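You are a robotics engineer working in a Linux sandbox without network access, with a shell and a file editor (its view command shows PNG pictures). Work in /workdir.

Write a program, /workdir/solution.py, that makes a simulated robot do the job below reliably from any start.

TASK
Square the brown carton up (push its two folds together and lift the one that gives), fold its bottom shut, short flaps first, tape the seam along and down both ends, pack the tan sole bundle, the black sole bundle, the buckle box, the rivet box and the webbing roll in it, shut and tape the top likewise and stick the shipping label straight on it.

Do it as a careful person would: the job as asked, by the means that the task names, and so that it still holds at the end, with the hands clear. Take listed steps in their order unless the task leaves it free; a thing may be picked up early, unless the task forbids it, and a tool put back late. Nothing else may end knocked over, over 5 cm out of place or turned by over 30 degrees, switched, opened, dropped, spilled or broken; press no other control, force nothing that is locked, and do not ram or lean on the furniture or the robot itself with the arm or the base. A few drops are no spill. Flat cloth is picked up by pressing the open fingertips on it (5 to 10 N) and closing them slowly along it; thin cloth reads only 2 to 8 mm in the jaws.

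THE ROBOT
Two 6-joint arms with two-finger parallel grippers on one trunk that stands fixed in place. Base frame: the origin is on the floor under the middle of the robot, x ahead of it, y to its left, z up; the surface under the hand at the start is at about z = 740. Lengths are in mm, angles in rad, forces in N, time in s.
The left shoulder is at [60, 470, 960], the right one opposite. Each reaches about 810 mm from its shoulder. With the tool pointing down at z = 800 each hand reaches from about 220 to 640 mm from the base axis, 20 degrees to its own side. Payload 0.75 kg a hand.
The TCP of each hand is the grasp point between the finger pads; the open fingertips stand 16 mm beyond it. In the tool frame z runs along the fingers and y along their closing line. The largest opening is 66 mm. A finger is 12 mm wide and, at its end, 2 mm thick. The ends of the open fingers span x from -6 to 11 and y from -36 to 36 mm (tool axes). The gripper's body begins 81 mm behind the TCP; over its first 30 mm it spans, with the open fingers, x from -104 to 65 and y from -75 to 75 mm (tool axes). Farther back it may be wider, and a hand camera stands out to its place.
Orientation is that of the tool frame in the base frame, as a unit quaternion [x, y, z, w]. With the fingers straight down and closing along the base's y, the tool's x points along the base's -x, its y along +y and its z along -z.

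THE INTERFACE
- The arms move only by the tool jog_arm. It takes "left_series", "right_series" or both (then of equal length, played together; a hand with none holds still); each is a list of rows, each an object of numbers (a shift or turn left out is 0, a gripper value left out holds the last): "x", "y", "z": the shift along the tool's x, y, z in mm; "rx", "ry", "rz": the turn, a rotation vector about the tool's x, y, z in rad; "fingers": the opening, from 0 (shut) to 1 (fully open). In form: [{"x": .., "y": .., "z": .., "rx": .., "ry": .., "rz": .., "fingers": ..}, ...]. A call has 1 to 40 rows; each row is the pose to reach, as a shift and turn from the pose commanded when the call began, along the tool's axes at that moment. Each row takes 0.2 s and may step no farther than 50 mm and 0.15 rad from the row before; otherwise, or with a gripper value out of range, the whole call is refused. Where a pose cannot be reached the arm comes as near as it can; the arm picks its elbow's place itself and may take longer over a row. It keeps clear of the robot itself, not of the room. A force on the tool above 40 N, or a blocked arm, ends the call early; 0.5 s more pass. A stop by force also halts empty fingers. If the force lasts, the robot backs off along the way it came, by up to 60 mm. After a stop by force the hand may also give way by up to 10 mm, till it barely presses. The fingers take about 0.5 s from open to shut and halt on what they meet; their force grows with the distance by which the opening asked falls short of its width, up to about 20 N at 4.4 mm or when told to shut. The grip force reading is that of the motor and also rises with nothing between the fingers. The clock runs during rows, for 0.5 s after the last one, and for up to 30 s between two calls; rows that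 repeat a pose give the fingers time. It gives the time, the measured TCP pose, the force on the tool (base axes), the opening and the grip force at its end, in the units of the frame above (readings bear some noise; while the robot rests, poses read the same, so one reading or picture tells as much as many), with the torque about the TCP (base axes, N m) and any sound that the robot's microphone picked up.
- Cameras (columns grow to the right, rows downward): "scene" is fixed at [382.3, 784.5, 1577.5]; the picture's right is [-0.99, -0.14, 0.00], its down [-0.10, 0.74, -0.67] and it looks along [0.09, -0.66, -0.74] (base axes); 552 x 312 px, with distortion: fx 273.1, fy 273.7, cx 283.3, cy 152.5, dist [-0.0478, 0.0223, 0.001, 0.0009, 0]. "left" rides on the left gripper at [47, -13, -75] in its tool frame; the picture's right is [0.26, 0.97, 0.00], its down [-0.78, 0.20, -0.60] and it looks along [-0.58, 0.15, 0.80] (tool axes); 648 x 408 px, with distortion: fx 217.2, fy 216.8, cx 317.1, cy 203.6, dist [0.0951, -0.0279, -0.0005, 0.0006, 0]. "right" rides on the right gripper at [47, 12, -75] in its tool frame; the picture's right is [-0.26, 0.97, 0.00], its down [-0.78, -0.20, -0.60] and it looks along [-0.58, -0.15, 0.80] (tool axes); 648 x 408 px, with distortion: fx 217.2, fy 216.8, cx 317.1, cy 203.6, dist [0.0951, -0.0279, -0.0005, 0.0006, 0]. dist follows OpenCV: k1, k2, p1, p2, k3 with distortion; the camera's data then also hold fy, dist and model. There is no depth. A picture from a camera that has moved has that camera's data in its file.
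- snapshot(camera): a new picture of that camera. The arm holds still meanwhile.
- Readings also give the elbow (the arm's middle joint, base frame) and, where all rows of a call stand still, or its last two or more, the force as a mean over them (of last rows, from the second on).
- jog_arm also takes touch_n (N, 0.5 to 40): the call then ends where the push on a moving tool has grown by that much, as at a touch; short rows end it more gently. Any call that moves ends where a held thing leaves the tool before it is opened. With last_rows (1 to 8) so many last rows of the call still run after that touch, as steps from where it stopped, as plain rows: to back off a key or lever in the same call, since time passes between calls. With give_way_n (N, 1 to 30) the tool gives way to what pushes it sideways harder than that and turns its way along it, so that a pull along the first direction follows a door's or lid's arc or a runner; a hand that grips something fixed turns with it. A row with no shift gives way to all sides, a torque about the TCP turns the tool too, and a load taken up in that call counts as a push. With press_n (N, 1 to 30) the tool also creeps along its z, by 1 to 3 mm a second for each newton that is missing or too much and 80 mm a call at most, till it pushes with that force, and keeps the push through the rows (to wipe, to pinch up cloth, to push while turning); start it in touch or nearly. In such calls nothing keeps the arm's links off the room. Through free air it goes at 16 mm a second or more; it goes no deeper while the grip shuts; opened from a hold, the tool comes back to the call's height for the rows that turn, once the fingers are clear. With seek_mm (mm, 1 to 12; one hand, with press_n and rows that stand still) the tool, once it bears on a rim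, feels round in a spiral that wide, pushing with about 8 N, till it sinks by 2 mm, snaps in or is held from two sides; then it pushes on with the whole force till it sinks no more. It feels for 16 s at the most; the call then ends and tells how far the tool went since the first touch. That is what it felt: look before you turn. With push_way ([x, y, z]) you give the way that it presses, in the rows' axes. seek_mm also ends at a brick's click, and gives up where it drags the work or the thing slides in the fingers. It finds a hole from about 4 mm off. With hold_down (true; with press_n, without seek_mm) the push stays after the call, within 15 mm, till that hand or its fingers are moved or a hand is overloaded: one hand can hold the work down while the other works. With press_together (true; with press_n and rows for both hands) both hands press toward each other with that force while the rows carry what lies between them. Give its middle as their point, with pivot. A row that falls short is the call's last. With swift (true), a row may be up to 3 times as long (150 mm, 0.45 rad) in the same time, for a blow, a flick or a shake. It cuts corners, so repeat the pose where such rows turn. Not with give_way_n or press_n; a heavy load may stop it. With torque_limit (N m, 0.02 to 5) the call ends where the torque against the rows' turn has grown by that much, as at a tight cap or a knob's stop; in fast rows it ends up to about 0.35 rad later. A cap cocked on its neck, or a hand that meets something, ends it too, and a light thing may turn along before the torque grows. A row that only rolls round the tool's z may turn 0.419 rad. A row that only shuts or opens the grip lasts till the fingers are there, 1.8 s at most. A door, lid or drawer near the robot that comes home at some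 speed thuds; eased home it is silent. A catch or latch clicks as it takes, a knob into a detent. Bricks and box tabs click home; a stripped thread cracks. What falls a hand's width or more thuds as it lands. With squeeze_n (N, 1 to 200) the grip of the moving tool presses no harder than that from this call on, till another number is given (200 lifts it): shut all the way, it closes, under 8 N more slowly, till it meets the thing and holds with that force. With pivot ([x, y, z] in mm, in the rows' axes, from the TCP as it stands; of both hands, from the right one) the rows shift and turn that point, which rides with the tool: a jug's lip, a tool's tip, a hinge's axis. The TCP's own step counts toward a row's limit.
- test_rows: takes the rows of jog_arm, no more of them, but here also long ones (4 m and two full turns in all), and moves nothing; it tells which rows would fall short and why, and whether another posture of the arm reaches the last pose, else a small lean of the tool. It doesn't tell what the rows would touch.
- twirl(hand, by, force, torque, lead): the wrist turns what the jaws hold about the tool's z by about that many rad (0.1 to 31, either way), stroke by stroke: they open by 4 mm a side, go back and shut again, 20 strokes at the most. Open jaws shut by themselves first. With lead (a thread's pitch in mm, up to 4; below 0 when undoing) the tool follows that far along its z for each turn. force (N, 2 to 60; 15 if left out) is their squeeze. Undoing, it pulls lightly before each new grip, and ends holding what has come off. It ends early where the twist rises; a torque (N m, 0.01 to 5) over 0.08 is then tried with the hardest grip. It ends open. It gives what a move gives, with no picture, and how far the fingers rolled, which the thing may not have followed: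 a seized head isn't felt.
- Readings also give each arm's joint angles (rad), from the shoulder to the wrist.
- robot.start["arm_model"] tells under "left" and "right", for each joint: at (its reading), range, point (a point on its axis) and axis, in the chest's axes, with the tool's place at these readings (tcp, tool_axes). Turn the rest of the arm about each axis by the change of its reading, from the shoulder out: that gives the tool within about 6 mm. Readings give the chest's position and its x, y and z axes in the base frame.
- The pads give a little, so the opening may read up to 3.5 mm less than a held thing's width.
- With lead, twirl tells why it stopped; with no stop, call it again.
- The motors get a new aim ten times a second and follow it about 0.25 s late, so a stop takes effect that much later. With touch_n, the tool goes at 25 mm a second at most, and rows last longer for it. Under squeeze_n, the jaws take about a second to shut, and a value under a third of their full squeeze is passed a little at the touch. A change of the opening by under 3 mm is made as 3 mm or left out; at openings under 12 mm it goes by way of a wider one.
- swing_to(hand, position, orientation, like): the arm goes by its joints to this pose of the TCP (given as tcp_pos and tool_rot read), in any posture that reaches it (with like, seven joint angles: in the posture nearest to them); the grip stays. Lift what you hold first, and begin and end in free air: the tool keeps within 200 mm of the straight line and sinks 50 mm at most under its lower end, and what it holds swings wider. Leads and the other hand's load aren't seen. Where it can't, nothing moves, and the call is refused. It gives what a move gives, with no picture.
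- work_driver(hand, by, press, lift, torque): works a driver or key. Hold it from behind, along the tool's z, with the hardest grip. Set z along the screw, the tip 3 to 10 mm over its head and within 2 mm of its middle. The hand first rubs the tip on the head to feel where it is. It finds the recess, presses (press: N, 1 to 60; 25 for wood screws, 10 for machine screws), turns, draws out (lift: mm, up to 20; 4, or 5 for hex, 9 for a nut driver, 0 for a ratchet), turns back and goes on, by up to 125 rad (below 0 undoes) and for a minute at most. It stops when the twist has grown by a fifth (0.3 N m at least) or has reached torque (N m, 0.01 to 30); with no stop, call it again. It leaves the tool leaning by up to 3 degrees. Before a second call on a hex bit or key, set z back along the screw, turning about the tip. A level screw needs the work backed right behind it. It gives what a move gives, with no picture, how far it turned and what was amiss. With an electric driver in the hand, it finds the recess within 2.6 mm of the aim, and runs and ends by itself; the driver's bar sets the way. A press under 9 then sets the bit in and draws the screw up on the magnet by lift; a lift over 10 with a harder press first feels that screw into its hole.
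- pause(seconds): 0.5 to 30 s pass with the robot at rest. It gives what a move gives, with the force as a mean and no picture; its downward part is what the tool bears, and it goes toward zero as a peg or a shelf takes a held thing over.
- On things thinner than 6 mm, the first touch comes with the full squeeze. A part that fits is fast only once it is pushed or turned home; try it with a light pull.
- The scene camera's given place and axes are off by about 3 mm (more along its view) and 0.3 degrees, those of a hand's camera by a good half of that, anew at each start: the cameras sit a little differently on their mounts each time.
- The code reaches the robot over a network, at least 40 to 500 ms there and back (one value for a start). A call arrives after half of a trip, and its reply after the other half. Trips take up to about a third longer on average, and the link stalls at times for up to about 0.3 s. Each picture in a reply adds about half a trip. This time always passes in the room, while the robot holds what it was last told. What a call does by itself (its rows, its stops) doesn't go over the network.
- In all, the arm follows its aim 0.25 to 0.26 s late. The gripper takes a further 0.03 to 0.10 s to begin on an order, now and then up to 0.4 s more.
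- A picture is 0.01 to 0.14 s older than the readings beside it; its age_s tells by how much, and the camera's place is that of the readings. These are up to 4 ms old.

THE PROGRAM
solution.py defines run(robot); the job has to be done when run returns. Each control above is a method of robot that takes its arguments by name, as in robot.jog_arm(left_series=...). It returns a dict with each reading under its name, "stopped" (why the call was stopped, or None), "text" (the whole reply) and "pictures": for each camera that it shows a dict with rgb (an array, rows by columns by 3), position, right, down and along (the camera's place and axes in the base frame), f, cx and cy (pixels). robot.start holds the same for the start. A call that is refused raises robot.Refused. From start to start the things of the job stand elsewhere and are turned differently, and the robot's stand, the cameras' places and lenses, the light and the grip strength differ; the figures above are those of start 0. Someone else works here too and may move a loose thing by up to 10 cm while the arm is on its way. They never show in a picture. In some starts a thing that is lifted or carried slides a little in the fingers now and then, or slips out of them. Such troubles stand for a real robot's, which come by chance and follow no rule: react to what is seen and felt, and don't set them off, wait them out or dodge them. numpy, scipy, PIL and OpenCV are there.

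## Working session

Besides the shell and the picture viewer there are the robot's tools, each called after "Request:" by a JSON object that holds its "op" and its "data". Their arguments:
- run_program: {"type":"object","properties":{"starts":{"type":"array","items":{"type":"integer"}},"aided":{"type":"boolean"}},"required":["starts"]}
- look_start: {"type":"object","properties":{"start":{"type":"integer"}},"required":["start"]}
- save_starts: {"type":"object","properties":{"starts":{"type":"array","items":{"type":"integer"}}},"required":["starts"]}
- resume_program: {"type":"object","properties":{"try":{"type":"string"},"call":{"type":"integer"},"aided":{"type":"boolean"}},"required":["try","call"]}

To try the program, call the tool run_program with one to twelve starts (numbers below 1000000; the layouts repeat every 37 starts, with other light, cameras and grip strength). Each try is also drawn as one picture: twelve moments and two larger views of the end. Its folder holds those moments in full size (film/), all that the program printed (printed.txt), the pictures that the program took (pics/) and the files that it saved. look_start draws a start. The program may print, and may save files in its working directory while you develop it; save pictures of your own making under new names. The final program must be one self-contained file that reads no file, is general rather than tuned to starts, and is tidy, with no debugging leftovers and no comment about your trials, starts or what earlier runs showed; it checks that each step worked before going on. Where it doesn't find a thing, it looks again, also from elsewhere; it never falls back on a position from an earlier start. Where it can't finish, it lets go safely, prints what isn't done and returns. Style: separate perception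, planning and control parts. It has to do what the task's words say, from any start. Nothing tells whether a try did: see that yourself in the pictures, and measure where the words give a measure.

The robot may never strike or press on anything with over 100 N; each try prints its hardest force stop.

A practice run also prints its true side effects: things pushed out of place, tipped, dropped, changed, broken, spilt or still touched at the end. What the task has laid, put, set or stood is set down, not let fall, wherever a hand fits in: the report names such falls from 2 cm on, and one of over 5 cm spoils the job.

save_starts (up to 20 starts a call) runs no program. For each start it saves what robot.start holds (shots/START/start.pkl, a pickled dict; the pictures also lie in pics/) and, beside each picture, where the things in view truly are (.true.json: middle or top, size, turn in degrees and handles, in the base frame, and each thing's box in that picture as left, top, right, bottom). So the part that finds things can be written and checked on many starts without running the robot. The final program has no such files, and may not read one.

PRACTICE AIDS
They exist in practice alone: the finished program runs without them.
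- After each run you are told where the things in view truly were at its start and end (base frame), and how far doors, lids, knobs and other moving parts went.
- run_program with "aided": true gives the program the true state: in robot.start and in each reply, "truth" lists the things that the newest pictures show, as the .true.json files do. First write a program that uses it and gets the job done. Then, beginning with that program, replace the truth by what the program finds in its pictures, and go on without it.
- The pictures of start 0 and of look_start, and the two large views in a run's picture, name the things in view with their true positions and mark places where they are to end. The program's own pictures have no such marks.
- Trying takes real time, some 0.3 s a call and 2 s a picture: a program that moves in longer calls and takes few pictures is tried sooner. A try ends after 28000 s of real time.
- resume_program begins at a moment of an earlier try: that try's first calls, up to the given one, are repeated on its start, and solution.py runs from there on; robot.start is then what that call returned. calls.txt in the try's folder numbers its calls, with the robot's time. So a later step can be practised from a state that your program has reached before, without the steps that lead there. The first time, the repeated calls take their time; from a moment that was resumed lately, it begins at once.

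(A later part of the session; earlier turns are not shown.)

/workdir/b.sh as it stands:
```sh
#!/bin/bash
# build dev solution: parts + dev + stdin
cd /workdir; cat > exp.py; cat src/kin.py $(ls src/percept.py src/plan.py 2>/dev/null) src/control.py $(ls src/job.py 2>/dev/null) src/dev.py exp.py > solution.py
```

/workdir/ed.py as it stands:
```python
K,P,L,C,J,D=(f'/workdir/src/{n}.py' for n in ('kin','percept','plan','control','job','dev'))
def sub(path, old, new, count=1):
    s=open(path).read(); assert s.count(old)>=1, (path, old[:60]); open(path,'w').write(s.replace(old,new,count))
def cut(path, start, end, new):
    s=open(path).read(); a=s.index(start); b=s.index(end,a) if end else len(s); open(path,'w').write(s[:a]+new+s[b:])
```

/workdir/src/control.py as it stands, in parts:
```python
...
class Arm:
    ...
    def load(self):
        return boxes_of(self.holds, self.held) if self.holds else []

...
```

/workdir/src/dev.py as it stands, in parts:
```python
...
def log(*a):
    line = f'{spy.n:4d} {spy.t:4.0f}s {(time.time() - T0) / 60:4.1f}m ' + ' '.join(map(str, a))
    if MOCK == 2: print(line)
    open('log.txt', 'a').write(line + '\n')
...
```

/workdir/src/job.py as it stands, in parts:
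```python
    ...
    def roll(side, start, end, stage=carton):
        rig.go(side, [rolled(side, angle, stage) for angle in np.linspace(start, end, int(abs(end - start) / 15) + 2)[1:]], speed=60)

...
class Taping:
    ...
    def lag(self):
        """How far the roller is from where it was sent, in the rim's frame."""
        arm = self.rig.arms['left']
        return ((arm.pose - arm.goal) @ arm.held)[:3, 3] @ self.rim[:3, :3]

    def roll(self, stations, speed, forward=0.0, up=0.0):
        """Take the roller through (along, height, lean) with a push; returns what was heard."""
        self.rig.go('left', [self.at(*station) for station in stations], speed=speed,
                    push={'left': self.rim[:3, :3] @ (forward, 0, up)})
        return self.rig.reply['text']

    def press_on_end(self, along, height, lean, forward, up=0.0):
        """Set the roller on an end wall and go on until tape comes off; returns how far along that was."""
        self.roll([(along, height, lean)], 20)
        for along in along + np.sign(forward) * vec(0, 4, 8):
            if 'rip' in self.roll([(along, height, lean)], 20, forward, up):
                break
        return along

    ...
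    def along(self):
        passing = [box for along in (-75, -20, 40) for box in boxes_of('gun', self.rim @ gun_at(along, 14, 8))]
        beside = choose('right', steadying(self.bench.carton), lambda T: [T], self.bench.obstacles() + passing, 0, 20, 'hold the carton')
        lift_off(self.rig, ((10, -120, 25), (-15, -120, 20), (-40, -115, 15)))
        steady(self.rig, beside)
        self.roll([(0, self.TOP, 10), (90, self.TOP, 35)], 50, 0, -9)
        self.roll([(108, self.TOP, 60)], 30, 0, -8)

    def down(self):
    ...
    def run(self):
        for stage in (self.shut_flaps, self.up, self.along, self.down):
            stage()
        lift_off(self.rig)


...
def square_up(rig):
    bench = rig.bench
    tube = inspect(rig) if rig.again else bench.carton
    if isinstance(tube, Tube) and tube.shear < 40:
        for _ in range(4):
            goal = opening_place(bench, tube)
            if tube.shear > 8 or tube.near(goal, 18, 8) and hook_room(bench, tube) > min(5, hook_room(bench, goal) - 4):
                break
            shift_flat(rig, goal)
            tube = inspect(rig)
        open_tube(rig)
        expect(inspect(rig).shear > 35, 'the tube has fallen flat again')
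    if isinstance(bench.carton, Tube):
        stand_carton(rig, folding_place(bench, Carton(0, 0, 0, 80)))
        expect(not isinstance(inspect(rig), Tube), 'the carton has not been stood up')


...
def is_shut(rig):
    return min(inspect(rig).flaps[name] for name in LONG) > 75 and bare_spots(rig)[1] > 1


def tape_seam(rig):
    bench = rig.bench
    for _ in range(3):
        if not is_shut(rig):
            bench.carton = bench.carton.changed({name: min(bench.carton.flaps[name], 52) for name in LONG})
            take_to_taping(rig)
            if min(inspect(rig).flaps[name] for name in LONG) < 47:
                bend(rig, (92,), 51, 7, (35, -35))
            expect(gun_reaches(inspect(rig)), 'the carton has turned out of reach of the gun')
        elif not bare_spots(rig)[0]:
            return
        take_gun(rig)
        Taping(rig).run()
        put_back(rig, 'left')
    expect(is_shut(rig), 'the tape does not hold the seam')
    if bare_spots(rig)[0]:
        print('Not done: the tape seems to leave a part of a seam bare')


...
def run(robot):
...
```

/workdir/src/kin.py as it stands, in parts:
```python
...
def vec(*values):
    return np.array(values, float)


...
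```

```bash
cd /workdir && cp keep/final_102.py solution.py && for r in 490 493 502; do echo == $r; grep -E "   tape |   gun |TROUBLE|> pick_up left" runs/103_start$r/log.txt | uniq | cut -c1-130; done
```

```text
== 490
 237  400s  7.1m > pick_up left gun
 250  429s  7.7m    gun [-0. -0.  8.] TRUE 0 2
 306  541s 10.1m    tape 0.9 0.9 0.6 0.6 0.7 0.7 0.7 0.7 0.7 0.7 0.7 0.7 0.7 0.4 0.3
 623 1055s 19.4m > pick_up left gun
 637 1085s 19.9m    gun [ 2.  0. -3.] TRUE 3 -9
 687 1192s 22.8m    tape -0.0 -0.0 0.6 0.6 0.7 0.7 0.7 0.7 0.7 0.7 0.7 0.7 0.7 0.3 0.3
 687 1192s 22.8m > pick_up left gun
 702 1223s 23.3m    gun [0. 0. 5.] TRUE -0 1
 755 1332s 26.2m    tape 0.8 0.8 0.5 0.6 0.7 0.7 0.8 0.7 0.7 0.7 0.7 0.7 0.7 0.3 0.3
== 493
 234  383s  6.7m > pick_up left gun
 248  413s  7.2m    gun [-6.  0. -1.] TRUE -3 -0
 300  522s  9.4m    tape 0.8 0.8 0.6 0.7 0.7 0.7 0.7 0.7 0.7 0.7 0.7 0.7 0.4 -0.0 0.0
 300  522s  9.4m > pick_up left gun
 316  554s  9.9m    gun [-5.  0.  4.] TRUE -2 -3
 367  662s 12.1m    tape 0.8 0.9 0.7 0.7 0.7 0.7 0.8 0.7 0.7 0.7 0.7 0.7 0.7 0.4 0.4
 541  911s 15.9m TROUBLE a move was stopped: stopped in row 9 (right hand): the held thing left the tool; the commanded pose is no
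 732 1212s 22.3m > pick_up left gun
 745 1242s 22.8m    gun [-2. -0.  1.] TRUE -3 -0
 799 1353s 25.8m    tape 0.6 0.7 0.6 0.6 0.7 0.7 0.7 0.7 0.7 0.7 0.7 0.7 0.7 0.3 0.2
== 502
 238  414s  7.1m > pick_up left gun
 251  445s  7.7m    gun [ -2.   0. -10.] TRUE -2 -9
 253  450s  7.8m    gun [ -1.   0. -10.] TRUE -1 -9
 303  565s 10.1m    tape 0.9 0.9 0.6 0.6 0.7 0.7 0.7 0.7 0.7 0.7 0.7 0.7 0.7 0.3 0.3
 596 1059s 19.2m > pick_up left gun
 609 1090s 19.7m    gun [-0.  0. -9.] TRUE -1 -8
 611 1095s 19.9m    gun [-1.  0. -9.] TRUE -0 -9
 664 1212s 22.9m    tape 0.8 0.8 0.6 0.6 0.7 0.7 0.7 0.7 0.7 0.7 0.7 0.7 0.7 0.4 0.3
```

```bash
cd /workdir && awk '$1>=637 && $1<=686' runs/103_start490/log.txt | grep -v share | cut -c1-200 | sed 's/ \+/ /g'; echo; awk '$1>=248 && $1<=299' runs/103_start493/log.txt | grep -v share | cut -c1-200 | sed 's/ \+/ /g'
```

```text
 637 1085s 19.9m gun [ 2. 0. -3.] TRUE 3 -9
 643 1099s 20.2m SHUT U 386,23 h47.9 sh90 f90 l90 b90 r90 TRUE U 383,23 h46.7 sh90 f90 l90 b90 r90
 645 1106s 20.5m INHAND gun [ 3. -4. -1.] tilt 94 w 21.7
 648 1109s 20.6m roller [-126. -1. -44.] lean -0 lag[-0. 1. -1.] F[-5. -6. -6.] w21.7 TRUE [-126. -6. -43.] lean -1 U 383,23 h46.7 sh90 f90 l90 b90 r90
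 649 1110s 20.6m roller [-116. -4. -41.] lean -1 lag[ 9. -2. 2.] F[-10. -5. -5.] w22.0 TRUE [-124. -8. -44.] lean 1 U 383,23 h46.7 sh90 f90 l90 b90 r90
 650 1112s 20.7m roller [-114. -5. -17.] lean -1 lag[12. -3. 3.] F[-5. -0. -9.] w22.0 TRUE [-126. -9. -20.] lean 2 U 383,23 h46.7 sh90 f90 l90 b90 r90
 651 1113s 20.7m roller [-110. -7. 8.] lean -1 lag[15. -5. 6.] F[-4. -1. -5.] w22.3 TRUE [-122. -11. 5.] lean 2 U 383,23 h46.7 sh90 f90 l90 b90 r90
 652 1115s 20.8m roller [-101. -5. 20.] lean 3 lag[11. -3. 2.] F[-5. -5. -4.] w21.7 TRUE [-106. -8. 17.] lean 4 U 383,23 h46.7 sh90 f90 l90 b90 r90
 653 1116s 20.8m roller [-97. -2. 20.] lean 5 lag[-1. 0. 1.] F[-4. -6. -4.] w21.7 TRUE [-100. -5. 18.] lean 5 U 383,23 h46.7 sh90 f90 l90 b90 r90
 654 1118s 20.9m !! heard: rip
 654 1118s 20.9m roller [-99. -2. 18.] lean 5 lag[-3. 0. 3.] F[-1. -1. 5.] w21.7 TRUE [-102. -4. 15.] lean 6 U 383,23 h46.7 sh90 f90 l90 b90 r90
 655 1119s 20.9m !! heard: rip
 655 1119s 20.9m roller [-78. 2. 17.] lean 6 lag[-8. 4. 2.] F[-3. -4. 4.] w21.7 TRUE [-81. -1. 15.] lean 6 U 383,23 h46.7 sh90 f90 l90 b90 r90
 661 1135s 21.5m !! heard: rip, rip, rip, rip
 661 1135s 21.5m roller [89. -3. 16.] lean 35 lag[-1. -1. 2.] F[-3. 4. 2.] w21.7 TRUE [85. 1. 15.] lean 35 U 383,23 h46.7 sh90 f90 l90 b90 r90
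 662 1139s 21.6m !! heard: rip
 662 1139s 21.6m roller [109. 0. 14.] lean 59 lag[ 1. 2. -1.] F[-3. 4. 0.] w21.7 TRUE [105. 2. 12.] lean 59 U 383,23 h46.7 sh90 f90 l90 b90 r90
 663 1142s 21.8m roller [125. -1. 6.] lean 73 lag[ 5. 1. -5.] F[-2. 4. -2.] w21.7 TRUE [120. 4. 7.] lean 72 U 383,23 h46.7 sh90 f90 l90 b90 r90
 664 1144s 21.8m INHAND gun [ 7. -3. 3.] tilt 92 w 21.7
 664 1144s 21.8m roller [136. -4. -5.] lean 76 lag[ 2. -2. 7.] F[-3. 5. -2.] w21.7 TRUE [130. 2. -5.] lean 76 U 383,23 h46.7 sh90 f90 l90 b90 r90
 665 1145s 21.9m roller [132. -4. -10.] lean 77 lag[ 6. -2. 2.] F[ 6. -4. -7.] w21.7 TRUE [127. 2. -10.] lean 76 U 383,23 h46.7 sh90 f90 l90 b90 r90
 666 1147s 21.9m !! heard: rip
 666 1147s 21.9m roller [128. -3. -11.] lean 76 lag[ 3. -1. 1.] F[11. -4. -6.] w21.7 TRUE [128. 2. -19.] lean 73 U 383,23 h46.7 sh90 f90 l90 b90 r90
 667 1149s 22.0m !! heard: rip, rip
 667 1149s 22.0m roller [129. -2. -34.] lean 76 lag[ 3. -0. 2.] F[ 6. 4. -2.] w21.7 TRUE [127. 2. -41.] lean 73 U 383,23 h46.7 sh90 f90 l90 b90 r90
 668 1150s 22.0m roller [129. -3. -37.] lean 76 lag[ 3. -1. 3.] F[ 6. 4. -1.] w21.7 TRUE [127. 3. -42.] lean 74 U 383,23 h46.7 sh90 f90 l90 b90 r90
 669 1153s 22.1m roller [121. -4. -34.] lean 50 lag[-5. -2. 5.] F[ 6. -4. -6.] w22.0 TRUE [127. 1. -43.] lean 46 U 383,23 h46.7 sh90 f90 l90 b90 r90
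 670 1154s 22.2m !! heard: snap
 670 1154s 22.2m roller [122. -5. -34.] lean 43 lag[-5. -3. 6.] F[ 6. -4. -6.] w22.3 TRUE [128. 1. -41.] lean 38 U 383,23 h46.7 sh90 f90 l90 b90 r90
 671 1156s 22.2m roller [161. -4. -35.] lean 42 lag[ 3. -2. 6.] F[-3. 4. -4.] w22.3 TRUE [168. 3. -41.] lean 37 U 383,23 h46.8 sh90 f90 l90 b90 r90
 673 1159s 22.3m > put_back left
 676 1171s 22.5m INHAND gun [-3. 1. 1.] tilt 13 w 21.7
 680 1176s 22.6m grip l tip[427 346 766] lag[0 2 0] F[-1 0 -3] w46
 681 1177s 22.6m done U 383,22 h46.6 sh90 f90 l90 b90 r90

 248 413s 7.2m gun [-6. 0. -1.] TRUE -3 -0
 256 429s 7.5m SHUT L 382,-13 h48.7 sh89 f90 l90 b90 r90 TRUE L 389,-9 h56.8 sh89 f90 l90 b90 r90
 261 439s 7.7m roller [-126. -6. -43.] lean 0 lag[-1. -1. 0.] F[-6. -7. -3.] w21.6 TRUE [-127. 21. -38.] lean -1 L 389,-9 h56.7 sh89 f90 l90 b90 r90
 262 440s 7.7m !! heard: rip
 262 440s 7.8m roller [-109. -11. -40.] lean -1 lag[17. -6. 3.] F[-11. -7. -4.] w22.3 TRUE [-125. 14. -40.] lean 3 L 389,-9 h56.7 sh89 f90 l90 b90 r90
 263 442s 7.8m !! heard: rip
 263 442s 7.8m roller [-105. -14. -14.] lean -1 lag[21. -9. 6.] F[-6. -1. -8.] w22.7 TRUE [-126. 12. -13.] lean 4 L 389,-9 h56.7 sh89 f90 l90 b90 r90
 264 443s 7.8m roller [-100. -17. 13.] lean -2 lag[ 26. -12. 11.] F[ 0. 4. -5.] w22.0 TRUE [-112. 10. 14.] lean 0 L 389,-9 h56.7 sh89 f90 l90 b90 r90
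 265 445s 7.9m !! heard: rip
 265 445s 7.9m roller [-101. -11. 17.] lean 3 lag[11. -6. -1.] F[-5. -7. -2.] w21.6 TRUE [-107. 13. 20.] lean 4 L 389,-9 h56.7 sh89 f90 l90 b90 r90
 266 447s 7.9m roller [-95. -6. 19.] lean 5 lag[ 1. -1. 0.] F[-5. -7. -2.] w21.6 TRUE [-100. 16. 21.] lean 5 L 389,-9 h56.7 sh89 f90 l90 b90 r90
 267 448s 7.9m roller [-96. -5. 14.] lean 5 lag[ 0. 0. -1.] F[-5. -6. 3.] w21.6 TRUE [-102. 17. 16.] lean 6 L 389,-9 h56.7 sh89 f90 l90 b90 r90
 268 450s 8.0m roller [-77. -1. 13.] lean 6 lag[-7. 4. -1.] F[-4. -5. 3.] w21.6 TRUE [-81. 17. 16.] lean 6 L 389,-9 h56.7 sh89 f90 l90 b90 r90
 273 460s 8.2m !! heard: rip
 274 466s 8.3m !! heard: rip, rip, rip, rip
 274 466s 8.3m roller [93. -4. 11.] lean 34 lag[ 3. 1. -4.] F[-1. 3. -2.] w21.6 TRUE [ 89. -20. 15.] lean 34 L 389,-9 h56.8 sh89 f90 l90 b90 r90
 275 470s 8.4m roller [112. -5. 10.] lean 58 lag[ 4. 0. -4.] F[-2. 4. 0.] w21.6 TRUE [105. -31. 15.] lean 59 L 389,-9 h56.8 sh89 f90 l90 b90 r90
 276 473s 8.5m roller [127. -5. 4.] lean 72 lag[ 7. 0. -7.] F[-3. 4. -3.] w21.6 TRUE [121. -37. 6.] lean 71 L 389,-9 h56.8 sh89 f90 l90 b90 r90
 277 475s 8.5m INHAND gun [-5. -3. -2.] tilt 92 w 21.6
 277 475s 8.5m roller [136. -8. -6.] lean 76 lag[ 2. -3. 6.] F[ 1. 0. -2.] w21.6 TRUE [130. -41. -3.] lean 75 L 389,-9 h56.8 sh89 f90 l90 b90 r90
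 278 476s 8.6m roller [132. -9. -12.] lean 76 lag[ 7. -4. 0.] F[ 5. -5. -7.] w21.6 TRUE [126. -40. -9.] lean 76 L 389,-9 h56.8 sh89 f90 l90 b90 r90
 279 477s 8.6m roller [129. -5. -13.] lean 76 lag[ 3. -0. -1.] F[10. -2. -5.] w22.0 TRUE [128. -38. -17.] lean 73 L 388,-9 h56.8 sh89 f90 l90 b90 r90
 280 479s 8.6m roller [128. -5. -33.] lean 76 lag[ 3. -0. 3.] F[ 8. 0. -2.] w22.0 TRUE [127. -39. -37.] lean 73 L 388,-9 h57.0 sh89 f90 l90 b90 r90
 281 480s 8.7m roller [128. -5. -37.] lean 76 lag[2. 0. 4.] F[ 8. 2. -1.] w22.0 TRUE [127. -39. -41.] lean 73 L 388,-9 h57.0 sh89 f90 l90 b90 r90
 282 483s 8.7m roller [121. -6. -37.] lean 50 lag[-5. -1. 4.] F[ 5. -4. -6.] w22.3 TRUE [129. -31. -42.] lean 45 L 388,-9 h57.0 sh89 f90 l90 b90 r90
 283 485s 8.7m !! heard: snap
 283 485s 8.7m roller [123. -7. -36.] lean 42 lag[-3. -2. 5.] F[ 7. -4. -5.] w22.3 TRUE [134. -29. -40.] lean 37 L 388,-9 h57.0 sh89 f90 l90 b90 r90
 284 486s 8.8m INHAND gun [-4. 3. -2.] tilt 90 w 22.3
 284 486s 8.8m roller [160. -7. -32.] lean 41 lag[ 3. -2. 9.] F[-3. 4. -5.] w22.3 TRUE [169. -34. -36.] lean 36 L 388,-9 h57.0 sh89 f90 l90 b90 r90
 286 489s 8.8m > put_back left
 289 501s 9.1m INHAND gun [ 3. -2. 2.] tilt 12 w 21.6
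 293 506s 9.2m grip l tip[394 240 767] lag[3 3 1] F[ 0 -1 -2] w46
 294 508s 9.2m done L 388,-10 h57.2 sh89 f90 l90 b90 r90
```

```bash
cd /workdir && grep -n "heard" src/dev.py src/control.py | cut -c1-260; python3 - <<'E'
import pickle
L=pickle.load(open('/workdir/runs/103_start490/log.pkl','rb'))
print(type(L), len(L))
x=L[654] if isinstance(L,list) else None
print(str(x)[:1500])
E
awk '$1>=225 && $1<=256' runs/103_start493/log.txt | grep -E "SEEN|share|SHUT|done|> " | cut -c1-170 | sed 's/ \+/ /g'
```

```text
<class 'list'> 800
{'n': 654, 'name': 'jog_arm', 'tag': 'pick_up', 'reply': {'stopped': None, 'text': "t: 1117.8\nleft_tcp_pos: [306.6, -61.2, 1043.8]\nleft_tool_rot: [0.298, 0.832, -0.199, 0.422]\nleft_wrist_force: [0.0, -1.8, 5.3]\nleft_wrist_torque: [0.36, -0.09, -0.01]\nleft_grip_width: 21.7\nleft_gripper_force: 32.7\nleft_joint angles: [1.269, 0.293, 0.0, 1.525, -0.81, 0.562, 1.11]\nleft_elbow: [102.9, 333.1, 1229.8]\nright_tcp_pos: [424.7, 64.0, 850.1]\nright_tool_rot: [0.611, 0.714, 0.235, -0.248]\nright_wrist_force: [0.9, 3.8, 14.8]\nright_wrist_torque: [0.11, 0.27, 0.08]\nright_grip_width: 65.7\nright_gripper_force: 0.1\nright_joint angles: [0.822, 0.895, 0.0, 1.007, 0.689, 0.864, 1.878]\nright_elbow: [244.9, -271.2, 1101.0]\nleft joints allow a turn about the tool's z of: [4.189, -1.92]\nchest position: [-0.2, 0.0, 959.9]\nchest axes: [[1.0, 0.0, 0.0002], [0.0, 1.0, -0.0001], [-0.0002, 0.0001, 1.0]]\nheard: rip", 't': 1117.8, 'left_tcp_pos': [306.6, -61.2, 1043.8], 'left_tool_rot': [0.298, 0.832, -0.199, 0.422], 'left_wrist_force': [0.0, -1.8, 5.3], 'left_wrist_torque': [0.36, -0.09, -0.01], 'left_grip_width': 21.7, 'left_gripper_force': 32.7, 'left_joint angles': [1.269, 0.293, 0.0, 1.525, -0.81, 0.562, 1.11], 'left_elbow': [102.9, 333.1, 1229.8], 'right_tcp_pos':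 [424.7, 64.0, 850.1], 'right_tool_rot': [0.611, 0.714, 0.235, -0.248], 'right_wrist_force': [0.9, 3.8, 14.8], 'right_wrist_torque': [0.11, 0.27, 0.08], 'right_grip_width': 65.7, 'right_gripper_force': 0.1, 'right_joint angl
 227 373s 6.5m done L 386,-11 h48.5 sh89 f50 l88 b50 r88
 234 383s 6.7m SEEN L 382,-13 h48.7 sh89 f49 l85 b50 r85 (0.87) TRUE L 387,-11 h48.5 sh89 f50 l88 b50 r88
 234 383s 6.7m > pick_up left gun
 246 410s 7.1m done L 386,-11 h48.5 sh89 f50 l88 b50 r88
 254 424s 7.4m share right 0.94 
 254 424s 7.4m share scene 0.93 L 387,-11 h48.5 sh89 f50 l88 b50 r88
 256 429s 7.5m SHUT L 382,-13 h48.7 sh89 f90 l90 b90 r90 TRUE L 389,-9 h56.8 sh89 f90 l90 b90 r90
```

```bash
cd /workdir && cat > t65.py <<'E'
"""one line per taping pass in the dev logs"""
import glob,re,sys,os,numpy as np
def passes(run):
    out=[];cur=None;heard={}
    for l in open(run+'/log.txt'):
        w=l.split()
        if not w or not w[0].isdigit(): continue
        n=int(w[0])
        if 'SHUT' in l:
            m=re.search(r'SHUT (\w) (-?\d+),(-?\d+) h(\S+) .*TRUE \w (-?\d+),(-?\d+) h(\S+)',l)
            if not m: cur=None; continue
            v=[float(x) for x in m.groups()[1:]]
            cur=dict(run=os.path.basename(run),n=n,kind=m.group(1),dx=v[3]-v[0],dy=v[4]-v[1],dh=v[5]-v[2],rolls=[],tape=None); out.append(cur)
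        elif 'heard:' in l: heard[n]=l.split('heard:')[1].strip()
        elif '   roller' in l and cur and cur['tape'] is None:
            f=lambda s:[float(x) for x in s.split()]
            m=re.search(r'roller \[(.*?)\] lean (\S+) lag\[(.*?)\] F\[(.*?)\] w(\S+)(?: TRUE \[(.*?)\] lean (\S+))?',l)
            cur['rolls'].append(dict(n=n,p=f(m[1]),lean=float(m[2]),lag=f(m[3]),F=f(m[4]),w=float(m[5]),t=f(m[6]) if m[6] else [np.nan]*3,heard=heard.get(n,'')))
        elif '   tape ' in l and cur and cur['tape'] is None: cur['tape']=[float(x) for x in l.split('tape')[1].split()]
        elif '> pick_up left' in l and cur and cur['tape'] is None: cur['tape']=[]
    return out
if __name__=='__main__':
    P=[p for pat in sys.argv[1:] for r in sorted(glob.glob('/workdir/runs/'+pat)) if os.path.exists(r+'/log.txt') for p in passes(r)]
    P=[p for p in P if len(p['rolls'])>12 and p['tape'] is not None]
    print(len(P),'passes; dh',np.percentile([p['dh'] for p in P],[0,5,25,50,75,95,100]).round(1))
    for p in P:
        R=p['rolls']; bare=''.join('.' if v<0.09 else '#' for v in p['tape'])
        k=next(i for i,r in enumerate(R) if r['lean']>70 and r['p'][2]<-8)
        first='rip' in R[1]['heard']
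        if not first or '.' in bare or not bare or abs(p['dh'])>3:
            print(p['run'],p['n'],p['kind'],f"d {p['dx']:.0f} {p['dy']:.0f} h{p['dh']:.1f}",bare or 'open','start',[r['heard'].count('rip') for r in R[1:5]],'lag',R[1]['lag'][0],'F',R[1]['F'][0]-R[0]['F'][0],'true',R[1]['t'],'end y',R[k]['t'][1],[r['heard'].count('rip') for r in R[k:k+4]])
E
python3 t65.py '090_*' '093_*' '098_*' '101_*' '103_*' '08[56]_*'
```

```text
68 passes; dh [-1.6 -1.2 -0.8 -0.5 -0.2  0.2  8.1]
090_start247 685 U d 4 -1 h-1.0 ######.######## start [1, 0, 0, 0] lag 8.0 F -4.0 true [-126.0, -9.0, -35.0] end y 2.0 [1, 1, 1, 0]
090_start265 661 U d 1 4 h-1.2 ..############# start [0, 1, 0, 0] lag 21.0 F -2.0 true [-125.0, -15.0, -50.0] end y 6.0 [0, 1, 0, 0]
098_start442 256 L d 3 -5 h-0.5 ###########.### start [1, 1, 0, 0] lag 23.0 F -4.0 true [-126.0, -6.0, -42.0] end y 2.0 [0, 1, 1, 0]
098_start442 323 L d 2 -4 h-0.4 ############### start [0, 1, 0, 1] lag 22.0 F -1.0 true [-124.0, -10.0, -51.0] end y -3.0 [0, 1, 0, 0]
101_start464 666 U d -1 1 h-0.6 ..############# start [1, 0, 0, 0] lag 17.0 F -2.0 true [-125.0, -13.0, -40.0] end y -4.0 [0, 1, 2, 0]
101_start474 264 L d 10 -3 h-0.8 open start [0, 0, 0, 0] lag 10.0 F -4.0 true [-124.0, -9.0, -39.0] end y -1.0 [0, 0, 0, 0]
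103_start490 643 U d -3 0 h-1.2 ..############# start [0, 0, 0, 0] lag 9.0 F -5.0 true [-124.0, -8.0, -44.0] end y 2.0 [0, 1, 2, 0]
103_start493 256 L d 7 4 h8.1 #############.. start [1, 1, 0, 1] lag 17.0 F -5.0 true [-125.0, 14.0, -40.0] end y -40.0 [0, 0, 0, 0]
```

```bash
cd /workdir && cat > t66.py <<'E'
from t65 import *
for p in passes('/workdir/runs/103_start493'):
    print(p['n'],p['kind'],p['dh'],[(int(r['t'][0]),int(r['t'][1])) for r in p['rolls'] if r['t'][0]==r['t'][0]][1:14:2])
P=[p for pat in ('090_*','093_*','098_*','101_*','103_*') for r in sorted(glob.glob('/workdir/runs/'+pat)) if os.path.exists(r+'/log.txt') for p in passes(r)]
P=[p for p in P if len(p['rolls'])>12 and p['tape'] is not None]
far=[];ys=[]
for p in P:
    R=p['rolls']; k=next(i for i,r in enumerate(R) if r['lean']>70 and i>0 and R[i]['F'][0]>7.5) if any(r['lean']>70 and r['F'][0]>7.5 for r in R) else None
    j=[i for i,r in enumerate(R) if r['lean']>70 and r['p'][2]<-25][0]
    far.append('rip' in R[j-1]['heard']); ys.append((R[1]['t'][1],R[j-1]['t'][1]))
    if not far[-1]: print('no rip at far press',p['run'],p['n'],[r['heard'] for r in R[j-3:j+3]],R[j-1]['t'],''.join('.' if v<0.09 else '#' for v in p['tape']))
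print(sum(far),len(far),np.nanpercentile(ys,[0,5,50,95,100],axis=0).T)
E
python3 t66.py; cat > t64.py <<'E'
import glob,os,cv2,numpy as np
def get(run,n,c):
    f=[f for f in glob.glob(f'runs/{run}/pics/*_{c}.png') if int(os.path.basename(f).split('_')[0])==n][0]
    im=cv2.imread(f)
    im=cv2.resize(im[70:190,200:350] if c=='scene' else im[0:240,170:470],(375,300),interpolation=cv2.INTER_CUBIC); cv2.putText(im,f'{run[-3:]} {n} {c}',(3,14),0,.5,(0,255,255),1); return im
B='102_start493'
L=[(B,727,'right'),(B,795,'right'),(B,862,'right'),(B,927,'right'),(B,726,'left'),(B,794,'left'),(B,861,'left'),(B,926,'left')]
ims=[get(*x) for x in L]
cv2.imwrite('v/a.png',np.vstack([np.hstack(ims[i:i+4]) for i in range(0,8,4)]))
E
python3 t64.py
```

```text
256 L 8.099999999999994 [(-125, 14), (-112, 10), (-100, 16), (-81, 17), (105, -31), (130, -41), (128, -38)]
322 L 0.5 [(-126, -6), (-95, -16), (-100, 0), (-82, 4), (106, -1), (133, -4), (127, -5)]
753 U -0.3999999999999986 [(-125, -8), (-113, -11), (-101, -4), (-82, 0), (107, 0), (134, -2), (127, -1)]
no rip at far press 090_start268 254 ['', 'rip', '', 'rip, rip', '', ''] [127.0, 0.0, -14.0] ###############
no rip at far press 101_start450 640 ['', 'rip', '', 'rip, rip', '', ''] [127.0, 4.0, -17.0] ###############
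no rip at far press 101_start466 260 ['', 'rip', '', 'rip', 'rip', ''] [127.0, 1.0, -16.0] ###############
no rip at far press 101_start474 264 ['', '', '', '', '', ''] [128.0, -1.0, -18.0] 
no rip at far press 103_start493 256 ['', '', '', '', '', ''] [128.0, -38.0, -17.0] #############..
no rip at far press 103_start493 753 ['', 'rip', '', 'rip', 'rip', ''] [127.0, -1.0, -17.0] ###############
62 68 [[-15. -13.  -6.   1.  14.]
 [-38.  -6.   1.   6.  10.]]
```

View /workdir/v/a.png

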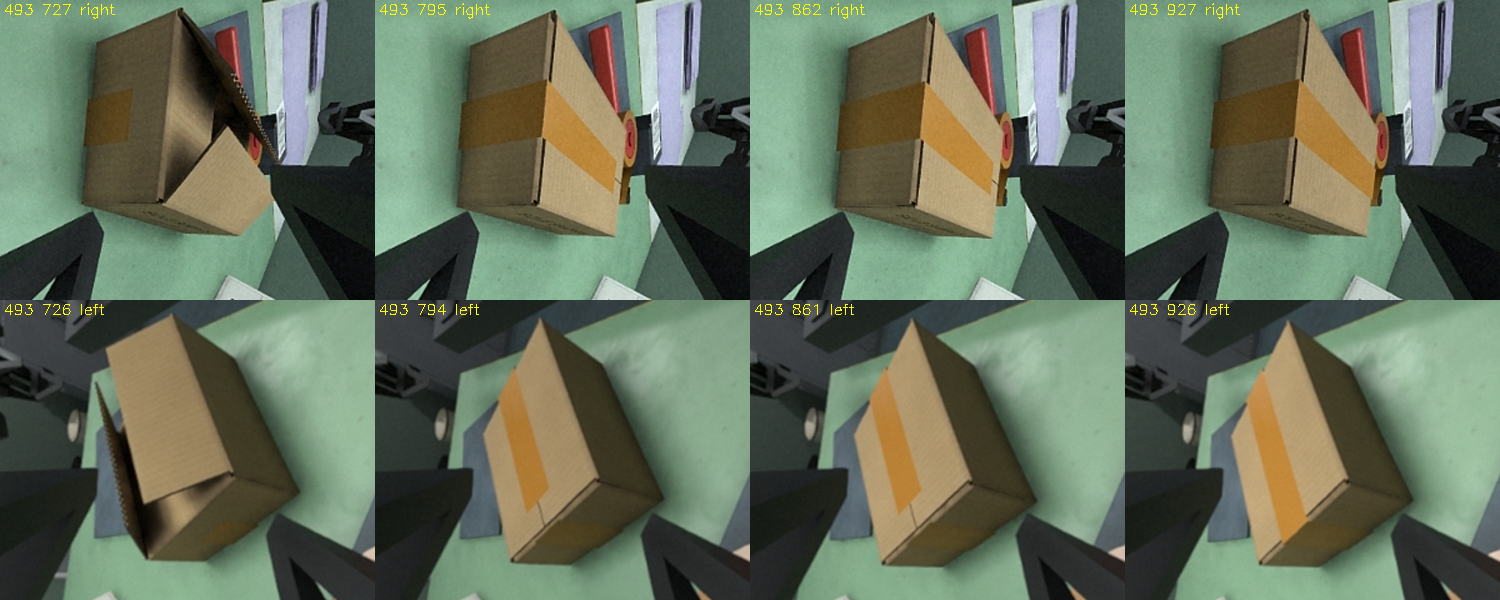

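```bash
cd /workdir && grep -n "def yielding\|def give\|STIFF\|stiff" src/*.py | head; grep -n "    def move" -A52 src/control.py | cut -c1-170; cat > t66.py <<'E'
from t65 import *
P=[p for pat in ('090_*','093_*','098_*','101_*','103_*') for r in sorted(glob.glob('/workdir/runs/'+pat)) if os.path.exists(r+'/log.txt') for p in passes(r)]
P=[p for p in P if len(p['rolls'])>12 and p['tape'] is not None]
rows=[]
for p in P:
    R=p['rolls']; j=[i for i,r in enumerate(R) if 25<r['lean']<45][0]
    rows.append((R[j]['lag'][2]+R[j+1]['lag'][2],p['run'][4:]+p['kind'],R[j-1]['lag'][2],R[j]['lag'][2],R[j+1]['lag'][2],R[j+2]['lag'][2],[r['F'][2] for r in R[j-1:j+3]],[r['t'][2] for r in R[j-1:j+2]],[r['heard'].count('rip') for r in R[j-1:j+4]],R[j+1]['w'],''.join('.' if v<0.09 else '#' for v in p['tape'])))
rows.sort()
for r in rows[:12]+rows[-3:]+[r for r in rows[12:-3] if '.' in r[-1][2:13]]: print(*r[1:])
print(np.percentile([r[2:6] for r in rows],[0,10,50,90,100],axis=0).T)
E
python3 t66.py
```

```text
182:    def move(self, left=None, right=None, speed=160.0, free=False, fingers=None, rows=1, push=None, **options):
183-        """Go through waypoints with one hand or both in step; `free` says that nothing is touched at the end."""
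184-        ways = {side: way if isinstance(way, list) else [way]
185-                for side, way in (('left', left), ('right', right)) if way is not None}
186-        count = max(len(way) for way in ways.values())
187-        ways = {side: [self.arms[side].goal] + way + way[-1:] * (count - len(way)) for side, way in ways.items()}
188-        step = min(ROW_SHIFT, speed * ROW_TIME)
189-        change = max([np.linalg.norm(force - self.arms[side].push) for side, force in (push or {}).items()], default=0)
190-        ways = in_steps(ways, step, min(ROW_TURN, step / 100), max(rows, int(change / count / 3) + 1))
191-        self.play({side: way[1:] for side, way in ways.items()}, fingers, push, **options)
192-        for side in ways if free else ():
193-            self.arms[side].learn(0.7)
194-
195-    def go(self, side, way, **options):
196-        self.move(**{side: way}, **options)
197-
198-    def travel(self, side, T, fingers=None):
199-        """Go round all that is known to a pose in free air."""
200-        arm, other = self.arms[side], self.arms[OTHER[side]]
201-        widths = arm.width, arm.width if fingers is None else fingers
202-        shapes = [thinned(np.concatenate([hand_points(np.eye(4), width)] + [skin(box, 12.0) for box in arm.load]), 12.0)
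203-                  for width in widths]
204-        out, rest = route(side, arm.q_goal + arm.offset, posture(side, T), shapes, self.bench.obstacles() + other.boxes(), arm.resting)
205-        if len(out) > 2 and (arm.adrift or abs(widths[0] - widths[1]) > 4):
206-            self.follow(side, out)
207-            out = out[-1:]
208-        self.anchor(side)
209-        self.follow(side, out + rest[1:], fingers)
210-        self.anchor(side)
211-        arm.learn(0.7)
212-
213-    def anchor(self, side):
214-        """Rows only tell changes, and a stop leaves it unknown what they start from; so give the pose outright, in free air."""
215-        arm = self.arms[side]
216-        if arm.adrift:
217-            T = stand(side) @ inv(STANDS[side]) @ arm.command
218-            with suppress(self.robot.Refused):
219-                self.take(self.robot.swing_to(hand=side, position=T[:3, 3].tolist(), like=list(self.reply[side + '_joint angles']),
220-                                              orientation=Rotation.from_matrix(T[:3, :3]).as_quat().tolist()))
221-                arm.adrift = bool(self.reply['stopped'])
222-
223-    def follow(self, side, way, fingers=None):
224-        """Pass through postures at an even pace."""
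225-        poses = [forward(side, q) for q in way]
226-        steps = np.array([as_six(inv(A) @ B) for A, B in zip(poses, poses[1:])])
227-        rows = np.r_[0, np.cumsum(np.maximum(np.linalg.norm(steps[:, :3], axis=1) / ROW_SHIFT,
228-                                             np.linalg.norm(steps[:, 3:], axis=1) / ROW_TURN))]
229-        times = np.linspace(0, rows[-1], int(rows[-1]) + 2)[1:]
230-        track = [forward(side, q) for q in np.column_stack([np.interp(times, rows, joint) for joint in np.transpose(way)])]
231-        self.play({side: track}, fingers, {side: np.zeros((len(track), 3))})
232-
233-    def settle(self, *sides):
234-        """Work off the remaining error of hands that hang free."""
start265L -3.0 -2.0 -13.0 -9.0 [3.0, -1.0, -3.0, -4.0] [16.0, 15.0, 1.0] [2, 4, 0, 0, 0] 21.8 ###############
start324U -2.0 -5.0 -9.0 -6.0 [3.0, 3.0, 1.0, -0.0] [15.0, 14.0, 13.0] [1, 4, 1, 1, 0] 22.0 ###############
start247U -6.0 -6.0 -7.0 -6.0 [-1.0, -1.0, -3.0, -3.0] [15.0, 14.0, 11.0] [1, 3, 1, 0, 0] 21.7 ######.########
start265U -2.0 -1.0 -9.0 -6.0 [2.0, -1.0, -2.0, -2.0] [15.0, 14.0, 6.0] [1, 4, 1, 0, 0] 21.8 ###############
start493U -2.0 -4.0 -5.0 -8.0 [1.0, -0.0, 0.0, -3.0] [15.0, 14.0, 13.0] [1, 4, 1, 0, 0] 21.6 ###############
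start250L -4.0 -4.0 -4.0 -10.0 [3.0, -3.0, -0.0, -4.0] [16.0, 15.0, 14.0] [1, 5, 0, 0, 0] 21.6 ###############
start493L -1.0 -4.0 -4.0 -7.0 [3.0, -2.0, 0.0, -3.0] [16.0, 15.0, 15.0] [0, 4, 0, 0, 0] 21.6 #############..
start245U -1.0 -3.0 -4.0 -9.0 [2.0, 2.0, 1.0, -2.0] [15.0, 14.0, 13.0] [1, 4, 1, 0, 0] 21.7 ###############
start246L 0.0 -2.0 -5.0 -7.0 [4.0, 1.0, -0.0, -2.0] [16.0, 14.0, 13.0] [1, 4, 1, 0, 0] 21.8 ###############
start247U -2.0 -3.0 -4.0 -8.0 [2.0, 0.0, 0.0, -2.0] [14.0, 15.0, 14.0] [1, 4, 1, 0, 0] 21.7 ###############
start240L -2.0 -3.0 -3.0 -6.0 [2.0, -1.0, -0.0, -2.0] [16.0, 15.0, 14.0] [1, 4, 1, 0, 0] 21.7 ###############
start249U -1.0 -2.0 -4.0 -6.0 [3.0, 2.0, 2.0, -2.0] [15.0, 14.0, 13.0] [1, 4, 1, 0, 0] 21.6 ###############
start248L 6.0 4.0 -3.0 -2.0 [6.0, 2.0, -1.0, -1.0] [15.0, 15.0, 15.0] [1, 4, 1, 0, 0] 22.0 ###############
start408L 2.0 2.0 -1.0 -6.0 [4.0, -1.0, 1.0, -2.0] [15.0, 15.0, 14.0] [1, 4, 1, 0, 0] 21.7 ###############
start490U 2.0 2.0 -1.0 -5.0 [4.0, 2.0, 0.0, -2.0] [15.0, 15.0, 12.0] [1, 4, 1, 0, 0] 21.7 ..#############
start442L 1.0 -0.0 -4.0 -6.0 [5.0, -1.0, -1.0, -3.0] [16.0, 15.0, 14.0] [1, 3, 1, 0, 0] 21.8 ###########.###
[[ -6.   -2.    0.    3.    9. ]
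 [ -6.   -3.   -1.    1.3   4. ]
 [-13.   -5.   -3.   -2.   -1. ]
 [-13.   -9.   -6.   -3.    1. ]]
```

```bash
cd /workdir && python3 - <<'E'
from ed import *
sub(J,"        return self.rig.reply['text']\n","        return self.rig.reply['text'].partition('heard:')[2]\n")
sub(J,"""        self.roll([(along, height, lean)], 20)
        for along in along + np.sign(forward) * vec(0, 4, 8):
            if 'rip' in self.roll([(along, height, lean)], 20, forward, up):
                break
""","""        heard = self.roll([(along, height, lean)], 20)
        for along in along + np.sign(forward) * vec(0, 4, 8):
            heard += self.roll([(along, height, lean)], 20, forward, up)
            if 'rip' in heard:
                break
""")
sub(J,"""        self.roll([(0, self.TOP, 10), (90, self.TOP, 35)], 50, 0, -9)
        self.roll([(108, self.TOP, 60)], 30, 0, -8)
""","""        top = self.TOP
        for along, lean, speed, force in ((0, 10, 50, 9), (50, 24, 50, 9), (90, 35, 40, 9), (108, 60, 30, 8)):
            top = np.clip(top + self.lag()[2], self.TOP - 8, self.TOP)  # a roller that runs low presses too lightly
            self.roll([(along, top, lean)], speed, 0, -force)
""")
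sub(J,"    for _ in range(3):\n        if not is_shut(rig):","    for _ in range(4):\n        if not is_shut(rig):")
E
grep -n "\['text'\]" src/*.py | grep -v dev; ls runs/103_start490/mark_6[12]*; ./b.sh <<'E'
AID=False
RESUME=('103_start490','623')
UNTIL=13
E
sed -n 620,625p runs/103_start490/calls.txt
```

```text
src/control.py:175:            stopped = self.reply['stopped'] or ('short of its goal' if 'out of reach' in self.reply['text'] else None)
src/job.py:553:        return self.rig.reply['text'].partition('heard:')[2]
runs/103_start490/mark_623.pkl
620 1054.9 s jog_arm
621 1054.9 s snapshot
622 1055.1 s snapshot
623 1055.2 s snapshot
624 1063.4 s jog_arm
625 1064.2 s jog_arm
```

Request:
{"op": "resume_program", "data": {"try": "103_start490", "call": 623, "aided": true}}

```text
start 490: the program ran to its end; ended at 1364 s after 154 calls; force stops 0; side effects: none; picture: runs/104_start490/film.png
truly, at the start (base frame, mm): tan sole bundle middle [438.0, -178.0, 768.0], turned -95.0 degrees; brown carton inside top [455.0, 167.0, 823.0], turned -100.0 degrees; black sole bundle middle [426.0, -267.0, 768.0], turned -95.0 degrees; buckle box middle [592.0, -191.0, 767.0], turned -102.0 degrees; rivet box middle [582.0, -268.0, 765.0], turned -102.0 degrees; webbing roll middle [556.0, -348.0, 761.0], turned -98.0 degrees; shipping label middle [525.0, 510.0, 824.0], turned -90.0 degrees; brown carton left bottom flap middle [418.0, 204.0, 748.0], turned to 0.0 degrees (shut 90.0, open 0.0); brown carton front bottom flap middle [409.0, 174.0, 742.0], turned to 0.0 degrees (shut 90.0, open 0.0); brown carton back bottom flap middle [383.0, 17.0, 751.0], turned to 0.0 degrees (shut 90.0, open 0.0); brown carton left wall middle [504.0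, 189.0, 748.0], turned to 2.0 degrees (shut 90.0, open 0.0); red tape gun middle [454.0, 360.0, 778.0], turned 0.0 degrees; brown carton back wall middle [473.0, 2.0, 751.0], turned to 178.0 degrees (shut 90.0, open 0.0); brown carton left top flap middle [591.0, 174.0, 748.0], turned to 0.0 degrees (shut 90.0, open 0.0); brown carton front top flap middle [589.0, 144.0, 742.0], turned to 0.0 degrees (shut 90.0, open 0.0); tape and label board middle [460.0, 435.0, 744.0], turned -90.0 degrees
truly, at the end (base frame, mm): brown carton middle [442.0, -34.0, 792.0], turned -133.0 degrees; shipping label middle [525.0, 510.0, 824.0], turned -90.0 degrees; red tape gun middle [456.0, 361.0, 778.0], turned 1.0 degrees; brown carton right top flap middle [333.0, -29.0, 839.0], turned to 90.0 degrees (shut 90.0, open 0.0); brown carton right wall middle [305.0, -59.0, 792.0], turned to 89.8 degrees (shut 90.0, open 0.0); brown carton left top flap middle [431.0, 74.0, 839.0], turned to 90.0 degrees (shut 90.0, open 0.0); brown carton left wall middle [459.0, 104.0, 792.0], turned to 89.8 degrees (shut 90.0, open 0.0); brown carton back top flap middle [352.0, 50.0, 843.0], turned to 90.3 degrees (shut 90.0, open 0.0); brown carton front top flap middle [412.0, -6.0, 843.0], turned to 90.3 degrees (shut 90.0, open 0.0); sample board middle [492.0, -261.0, 744.0], turned -98.0 degrees; brown carton back wall middle [322.0, 78.0, 792.0], turned to 90.2 degrees (shut 90.0, open 0.0); tape and label board middle [460.0, 435.0, 744.0], turned -90.0 degrees; label feeder middle [551.0, 510.0, 786.0], turned -90.0 degrees
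truly, parts that move: brown carton left bottom flap turns from 90 (shut) to 0 (open) degrees: 0 at the start, 0 to 134.8 on the way, 89.7 at the end; brown carton front bottom flap turns from 90 (shut) to 0 (open) degrees: 0 at the start, -0.4 to 90.3 on the way, 90 at the end; brown carton back bottom flap turns from 90 (shut) to 0 (open) degrees: 0 at the start, -5.8 to 90.3 on the way, 90 at the end; brown carton left wall turns from 90 (shut) to 0 (open) degrees: 2 at the start, 2 to 135 on the way, 89.8 at the end; brown carton back wall turns from 90 (shut) to 0 (open) degrees: 178 at the start, 45 to 178 on the way, 90.2 at the end; brown carton left top flap turns from 90 (shut) to 0 (open) degrees: 0 at the start, 0 to 133.8 on the way, 90 at the end; brown carton front top flap turns from 90 (shut) to 0 (open) degrees: 0 at the start, -72.6 to 90.3 on the way, 90.3 at the end; brown carton back top flap turns from 90 (shut) to 0 (open) degrees: 0 at the start, -80.6 to 90.3 on the way, 90.3 at the end
777 finished
```

```bash
cd /workdir && cp keep/final_102.py solution.py; grep -v "share\|refine\|INHAND" runs/104_start490/log.txt | sed 's/ \+/ /g; s/ sh90 f90 l90 b90 r90//g' | cut -d' ' -f2,5- | cut -c1-130 | uniq | awk '$1>=636 && ($1<=692 || /tape/ || ($1>705 && $1<722))'
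```

```text
638 grip l tip[430 343 767] lag[ 2 -2 1] F[-2 2 2] w22
640 done U 383,24 h46.9 sh90 f50 l87 b49 r87
642 gun [ 7. 0. -5.] TRUE 3 -10
644 gun [ 7. 0. 12.] TRUE 2 -12
652 SHUT U 385,23 h48.0 TRUE U 383,23 h46.8
658 roller [-125. -3. -43.] lean -0 lag[ 1. -1. 0.] F[-5. -5. -6.] w21.7 TRUE [-126. -7. -34.] lean -1 U 383,23 h46.8
659 roller [-116. -6. -40.] lean -1 lag[ 9. -4. 3.] F[-9. -5. -5.] w22.0 TRUE [-125. -8. -35.] lean 1 U 383,23 h46.8
660 roller [-114. -6. -39.] lean -1 lag[ 8. -4. 4.] F[-11. -5. -4.] w22.0 TRUE [-127. -8. -35.] lean 2 U 383,23 h46.8
661 roller [-111. -7. -39.] lean -1 lag[ 6. -5. 4.] F[-10. -5. -4.] w22.3 TRUE [-125. -8. -35.] lean 3 U 383,23 h46.8
662 roller [-108. -7. -16.] lean -1 lag[10. -5. 4.] F[-7. 0. -8.] w22.6 TRUE [-126. -8. -13.] lean 4 U 383,23 h46.8
663 roller [-83. -15. 11.] lean -2 lag[ 34. -13. 9.] F[-1. -0. -7.] w21.7 TRUE [-82. -16. 17.] lean -4 U 383,23 h46.8
664 roller [-99. -7. 19.] lean 3 lag[13. -5. 1.] F[-4. -6. -5.] w21.7 TRUE [-103. -9. 24.] lean 3 U 383,23 h46.8
665 roller [-94. -4. 19.] lean 4 lag[ 2. -2. 0.] F[-4. -6. -3.] w21.7 TRUE [-96. -5. 25.] lean 4 U 383,23 h46.8
666 roller [-95. 0. 9.] lean 5 lag[ 1. 2. -5.] F[-1. -0. 3.] w21.7 TRUE [-96. -3. 16.] lean 5 U 383,23 h46.8
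667 roller [-73. 2. 10.] lean 6 lag[-3. 4. -5.] F[-3. -4. -0.] w21.7 TRUE [-76. -1. 15.] lean 6 U 383,23 h46.8
673 roller [-2. -1. 9.] lean 10 lag[-2. 1. 0.] F[-2. -4. 0.] w21.7 TRUE [-2. -2. 15.] lean 9 U 383,23 h46.8 sh90 f53 l90 b90 r90
674 roller [49. -1. 10.] lean 24 lag[-1. 1. 0.] F[ 0. -1. 5.] w21.7 TRUE [50. 1. 15.] lean 23 U 383,23 h46.8 sh90 f53 l90 b90 r90
675 roller [91. -1. 10.] lean 34 lag[1. 1. 0.] F[-1. 2. 4.] w21.7 TRUE [91. 2. 14.] lean 34 U 383,23 h46.8 sh90 f53 l90 b90 r90
676 roller [108. 2. 8.] lean 59 lag[ 0. 4. -2.] F[-2. 5. 2.] w21.7 TRUE [107. 4. 14.] lean 60 U 383,23 h46.8 sh90 f53 l90 b90 r90
677 roller [124. 4. -0.] lean 72 lag[ 4. 6. -11.] F[-3. 4. -2.] w21.7 TRUE [125. 7. 2.] lean 72 U 383,23 h46.8 sh90 f53 l90 b90 r9
678 roller [135. -1. -10.] lean 76 lag[2. 1. 2.] F[-4. 5. -2.] w21.7 TRUE [138. 4. -6.] lean 76 U 383,23 h46.8 sh90 f53 l90 b90 r9
679 roller [124. -1. -12.] lean 77 lag[-1. 1. 0.] F[ 4. -4. -7.] w21.7 TRUE [127. 3. -9.] lean 77 U 383,23 h46.8 sh90 f53 l90 b90 
680 roller [123. 2. -15.] lean 76 lag[-3. 4. -3.] F[10. -4. -6.] w21.7 TRUE [126. 4. -16.] lean 75 U 383,23 h46.8 sh90 f53 l90 b90
681 roller [121. 3. -16.] lean 76 lag[-0. 5. -4.] F[11. -4. -6.] w21.7 TRUE [127. 5. -18.] lean 74 U 383,23 h46.7 sh90 f53 l90 b90
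682 roller [121. 2. -16.] lean 76 lag[ 4. 4. -4.] F[13. -2. -7.] w21.7 TRUE [127. 5. -20.] lean 73 U 383,23 h46.7 sh90 f53 l90 b90
683 roller [120. 0. -37.] lean 75 lag[ 2. 2. -1.] F[ 6. 4. -1.] w22.0 TRUE [127. 2. -43.] lean 72 U 383,23 h46.7 sh90 f53 l90 b90 
684 roller [120. 0. -39.] lean 76 lag[ 2. 2. -1.] F[ 5. 3. -1.] w22.0 TRUE [126. 2. -43.] lean 73 U 383,23 h46.7 sh90 f53 l90 b90 
685 roller [115. -1. -38.] lean 49 lag[-2. 1. 0.] F[ 6. -6. -7.] w22.3 TRUE [127. 1. -41.] lean 45 U 383,23 h46.8 sh90 f53 l90 b90
686 roller [117. -2. -38.] lean 42 lag[-1. -0. 1.] F[ 7. -5. -5.] w22.3 TRUE [129. 0. -39.] lean 37 U 383,23 h46.8 sh90 f53 l90 b9
687 roller [119. -2. -37.] lean 37 lag[-2. -0. 2.] F[ 7. -7. -7.] w22.3 TRUE [133. 0. -38.] lean 32 U 383,23 h46.8 sh90 f53 l90 b9
688 roller [120. -3. -36.] lean 32 lag[-3. -1. 3.] F[ 8. -6. -5.] w22.3 TRUE [135. 1. -36.] lean 27 U 383,23 h46.9 sh90 f53 l90 b9
689 roller [121. -3. -36.] lean 27 lag[-3. -1. 3.] F[ 7. -6. -5.] w22.3 TRUE [136. 0. -33.] lean 22 U 383,23 h46.9 sh90 f53 l90 b9
690 roller [159. -1. -35.] lean 27 lag[2. 1. 4.] F[-1. 3. -4.] w22.3 TRUE [172. 3. -33.] lean 23 U 383,23 h46.9 sh90 f53 l90 b90 r
692 > put_back left
708 SEEN U 385,23 h48.0 sh90 f53 l90 b52 r90 (0.80) TRUE U 382,24 h46.8 sh90 f53 l88 b53 r88
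708 > pick_up left gun
713 turn 20
717 grip l tip[422 343 766] lag[ 0 -1 0] F[-6 2 2] w22
719 done U 382,23 h46.8 sh90 f53 l88 b53 r88
721 gun [ 6. 0. 14.] TRUE 2 3
777 tape 0.8 0.8 0.5 0.6 0.7 0.7 0.8 0.7 0.7 0.7 0.7 0.7 0.7 0.3 0.3
```

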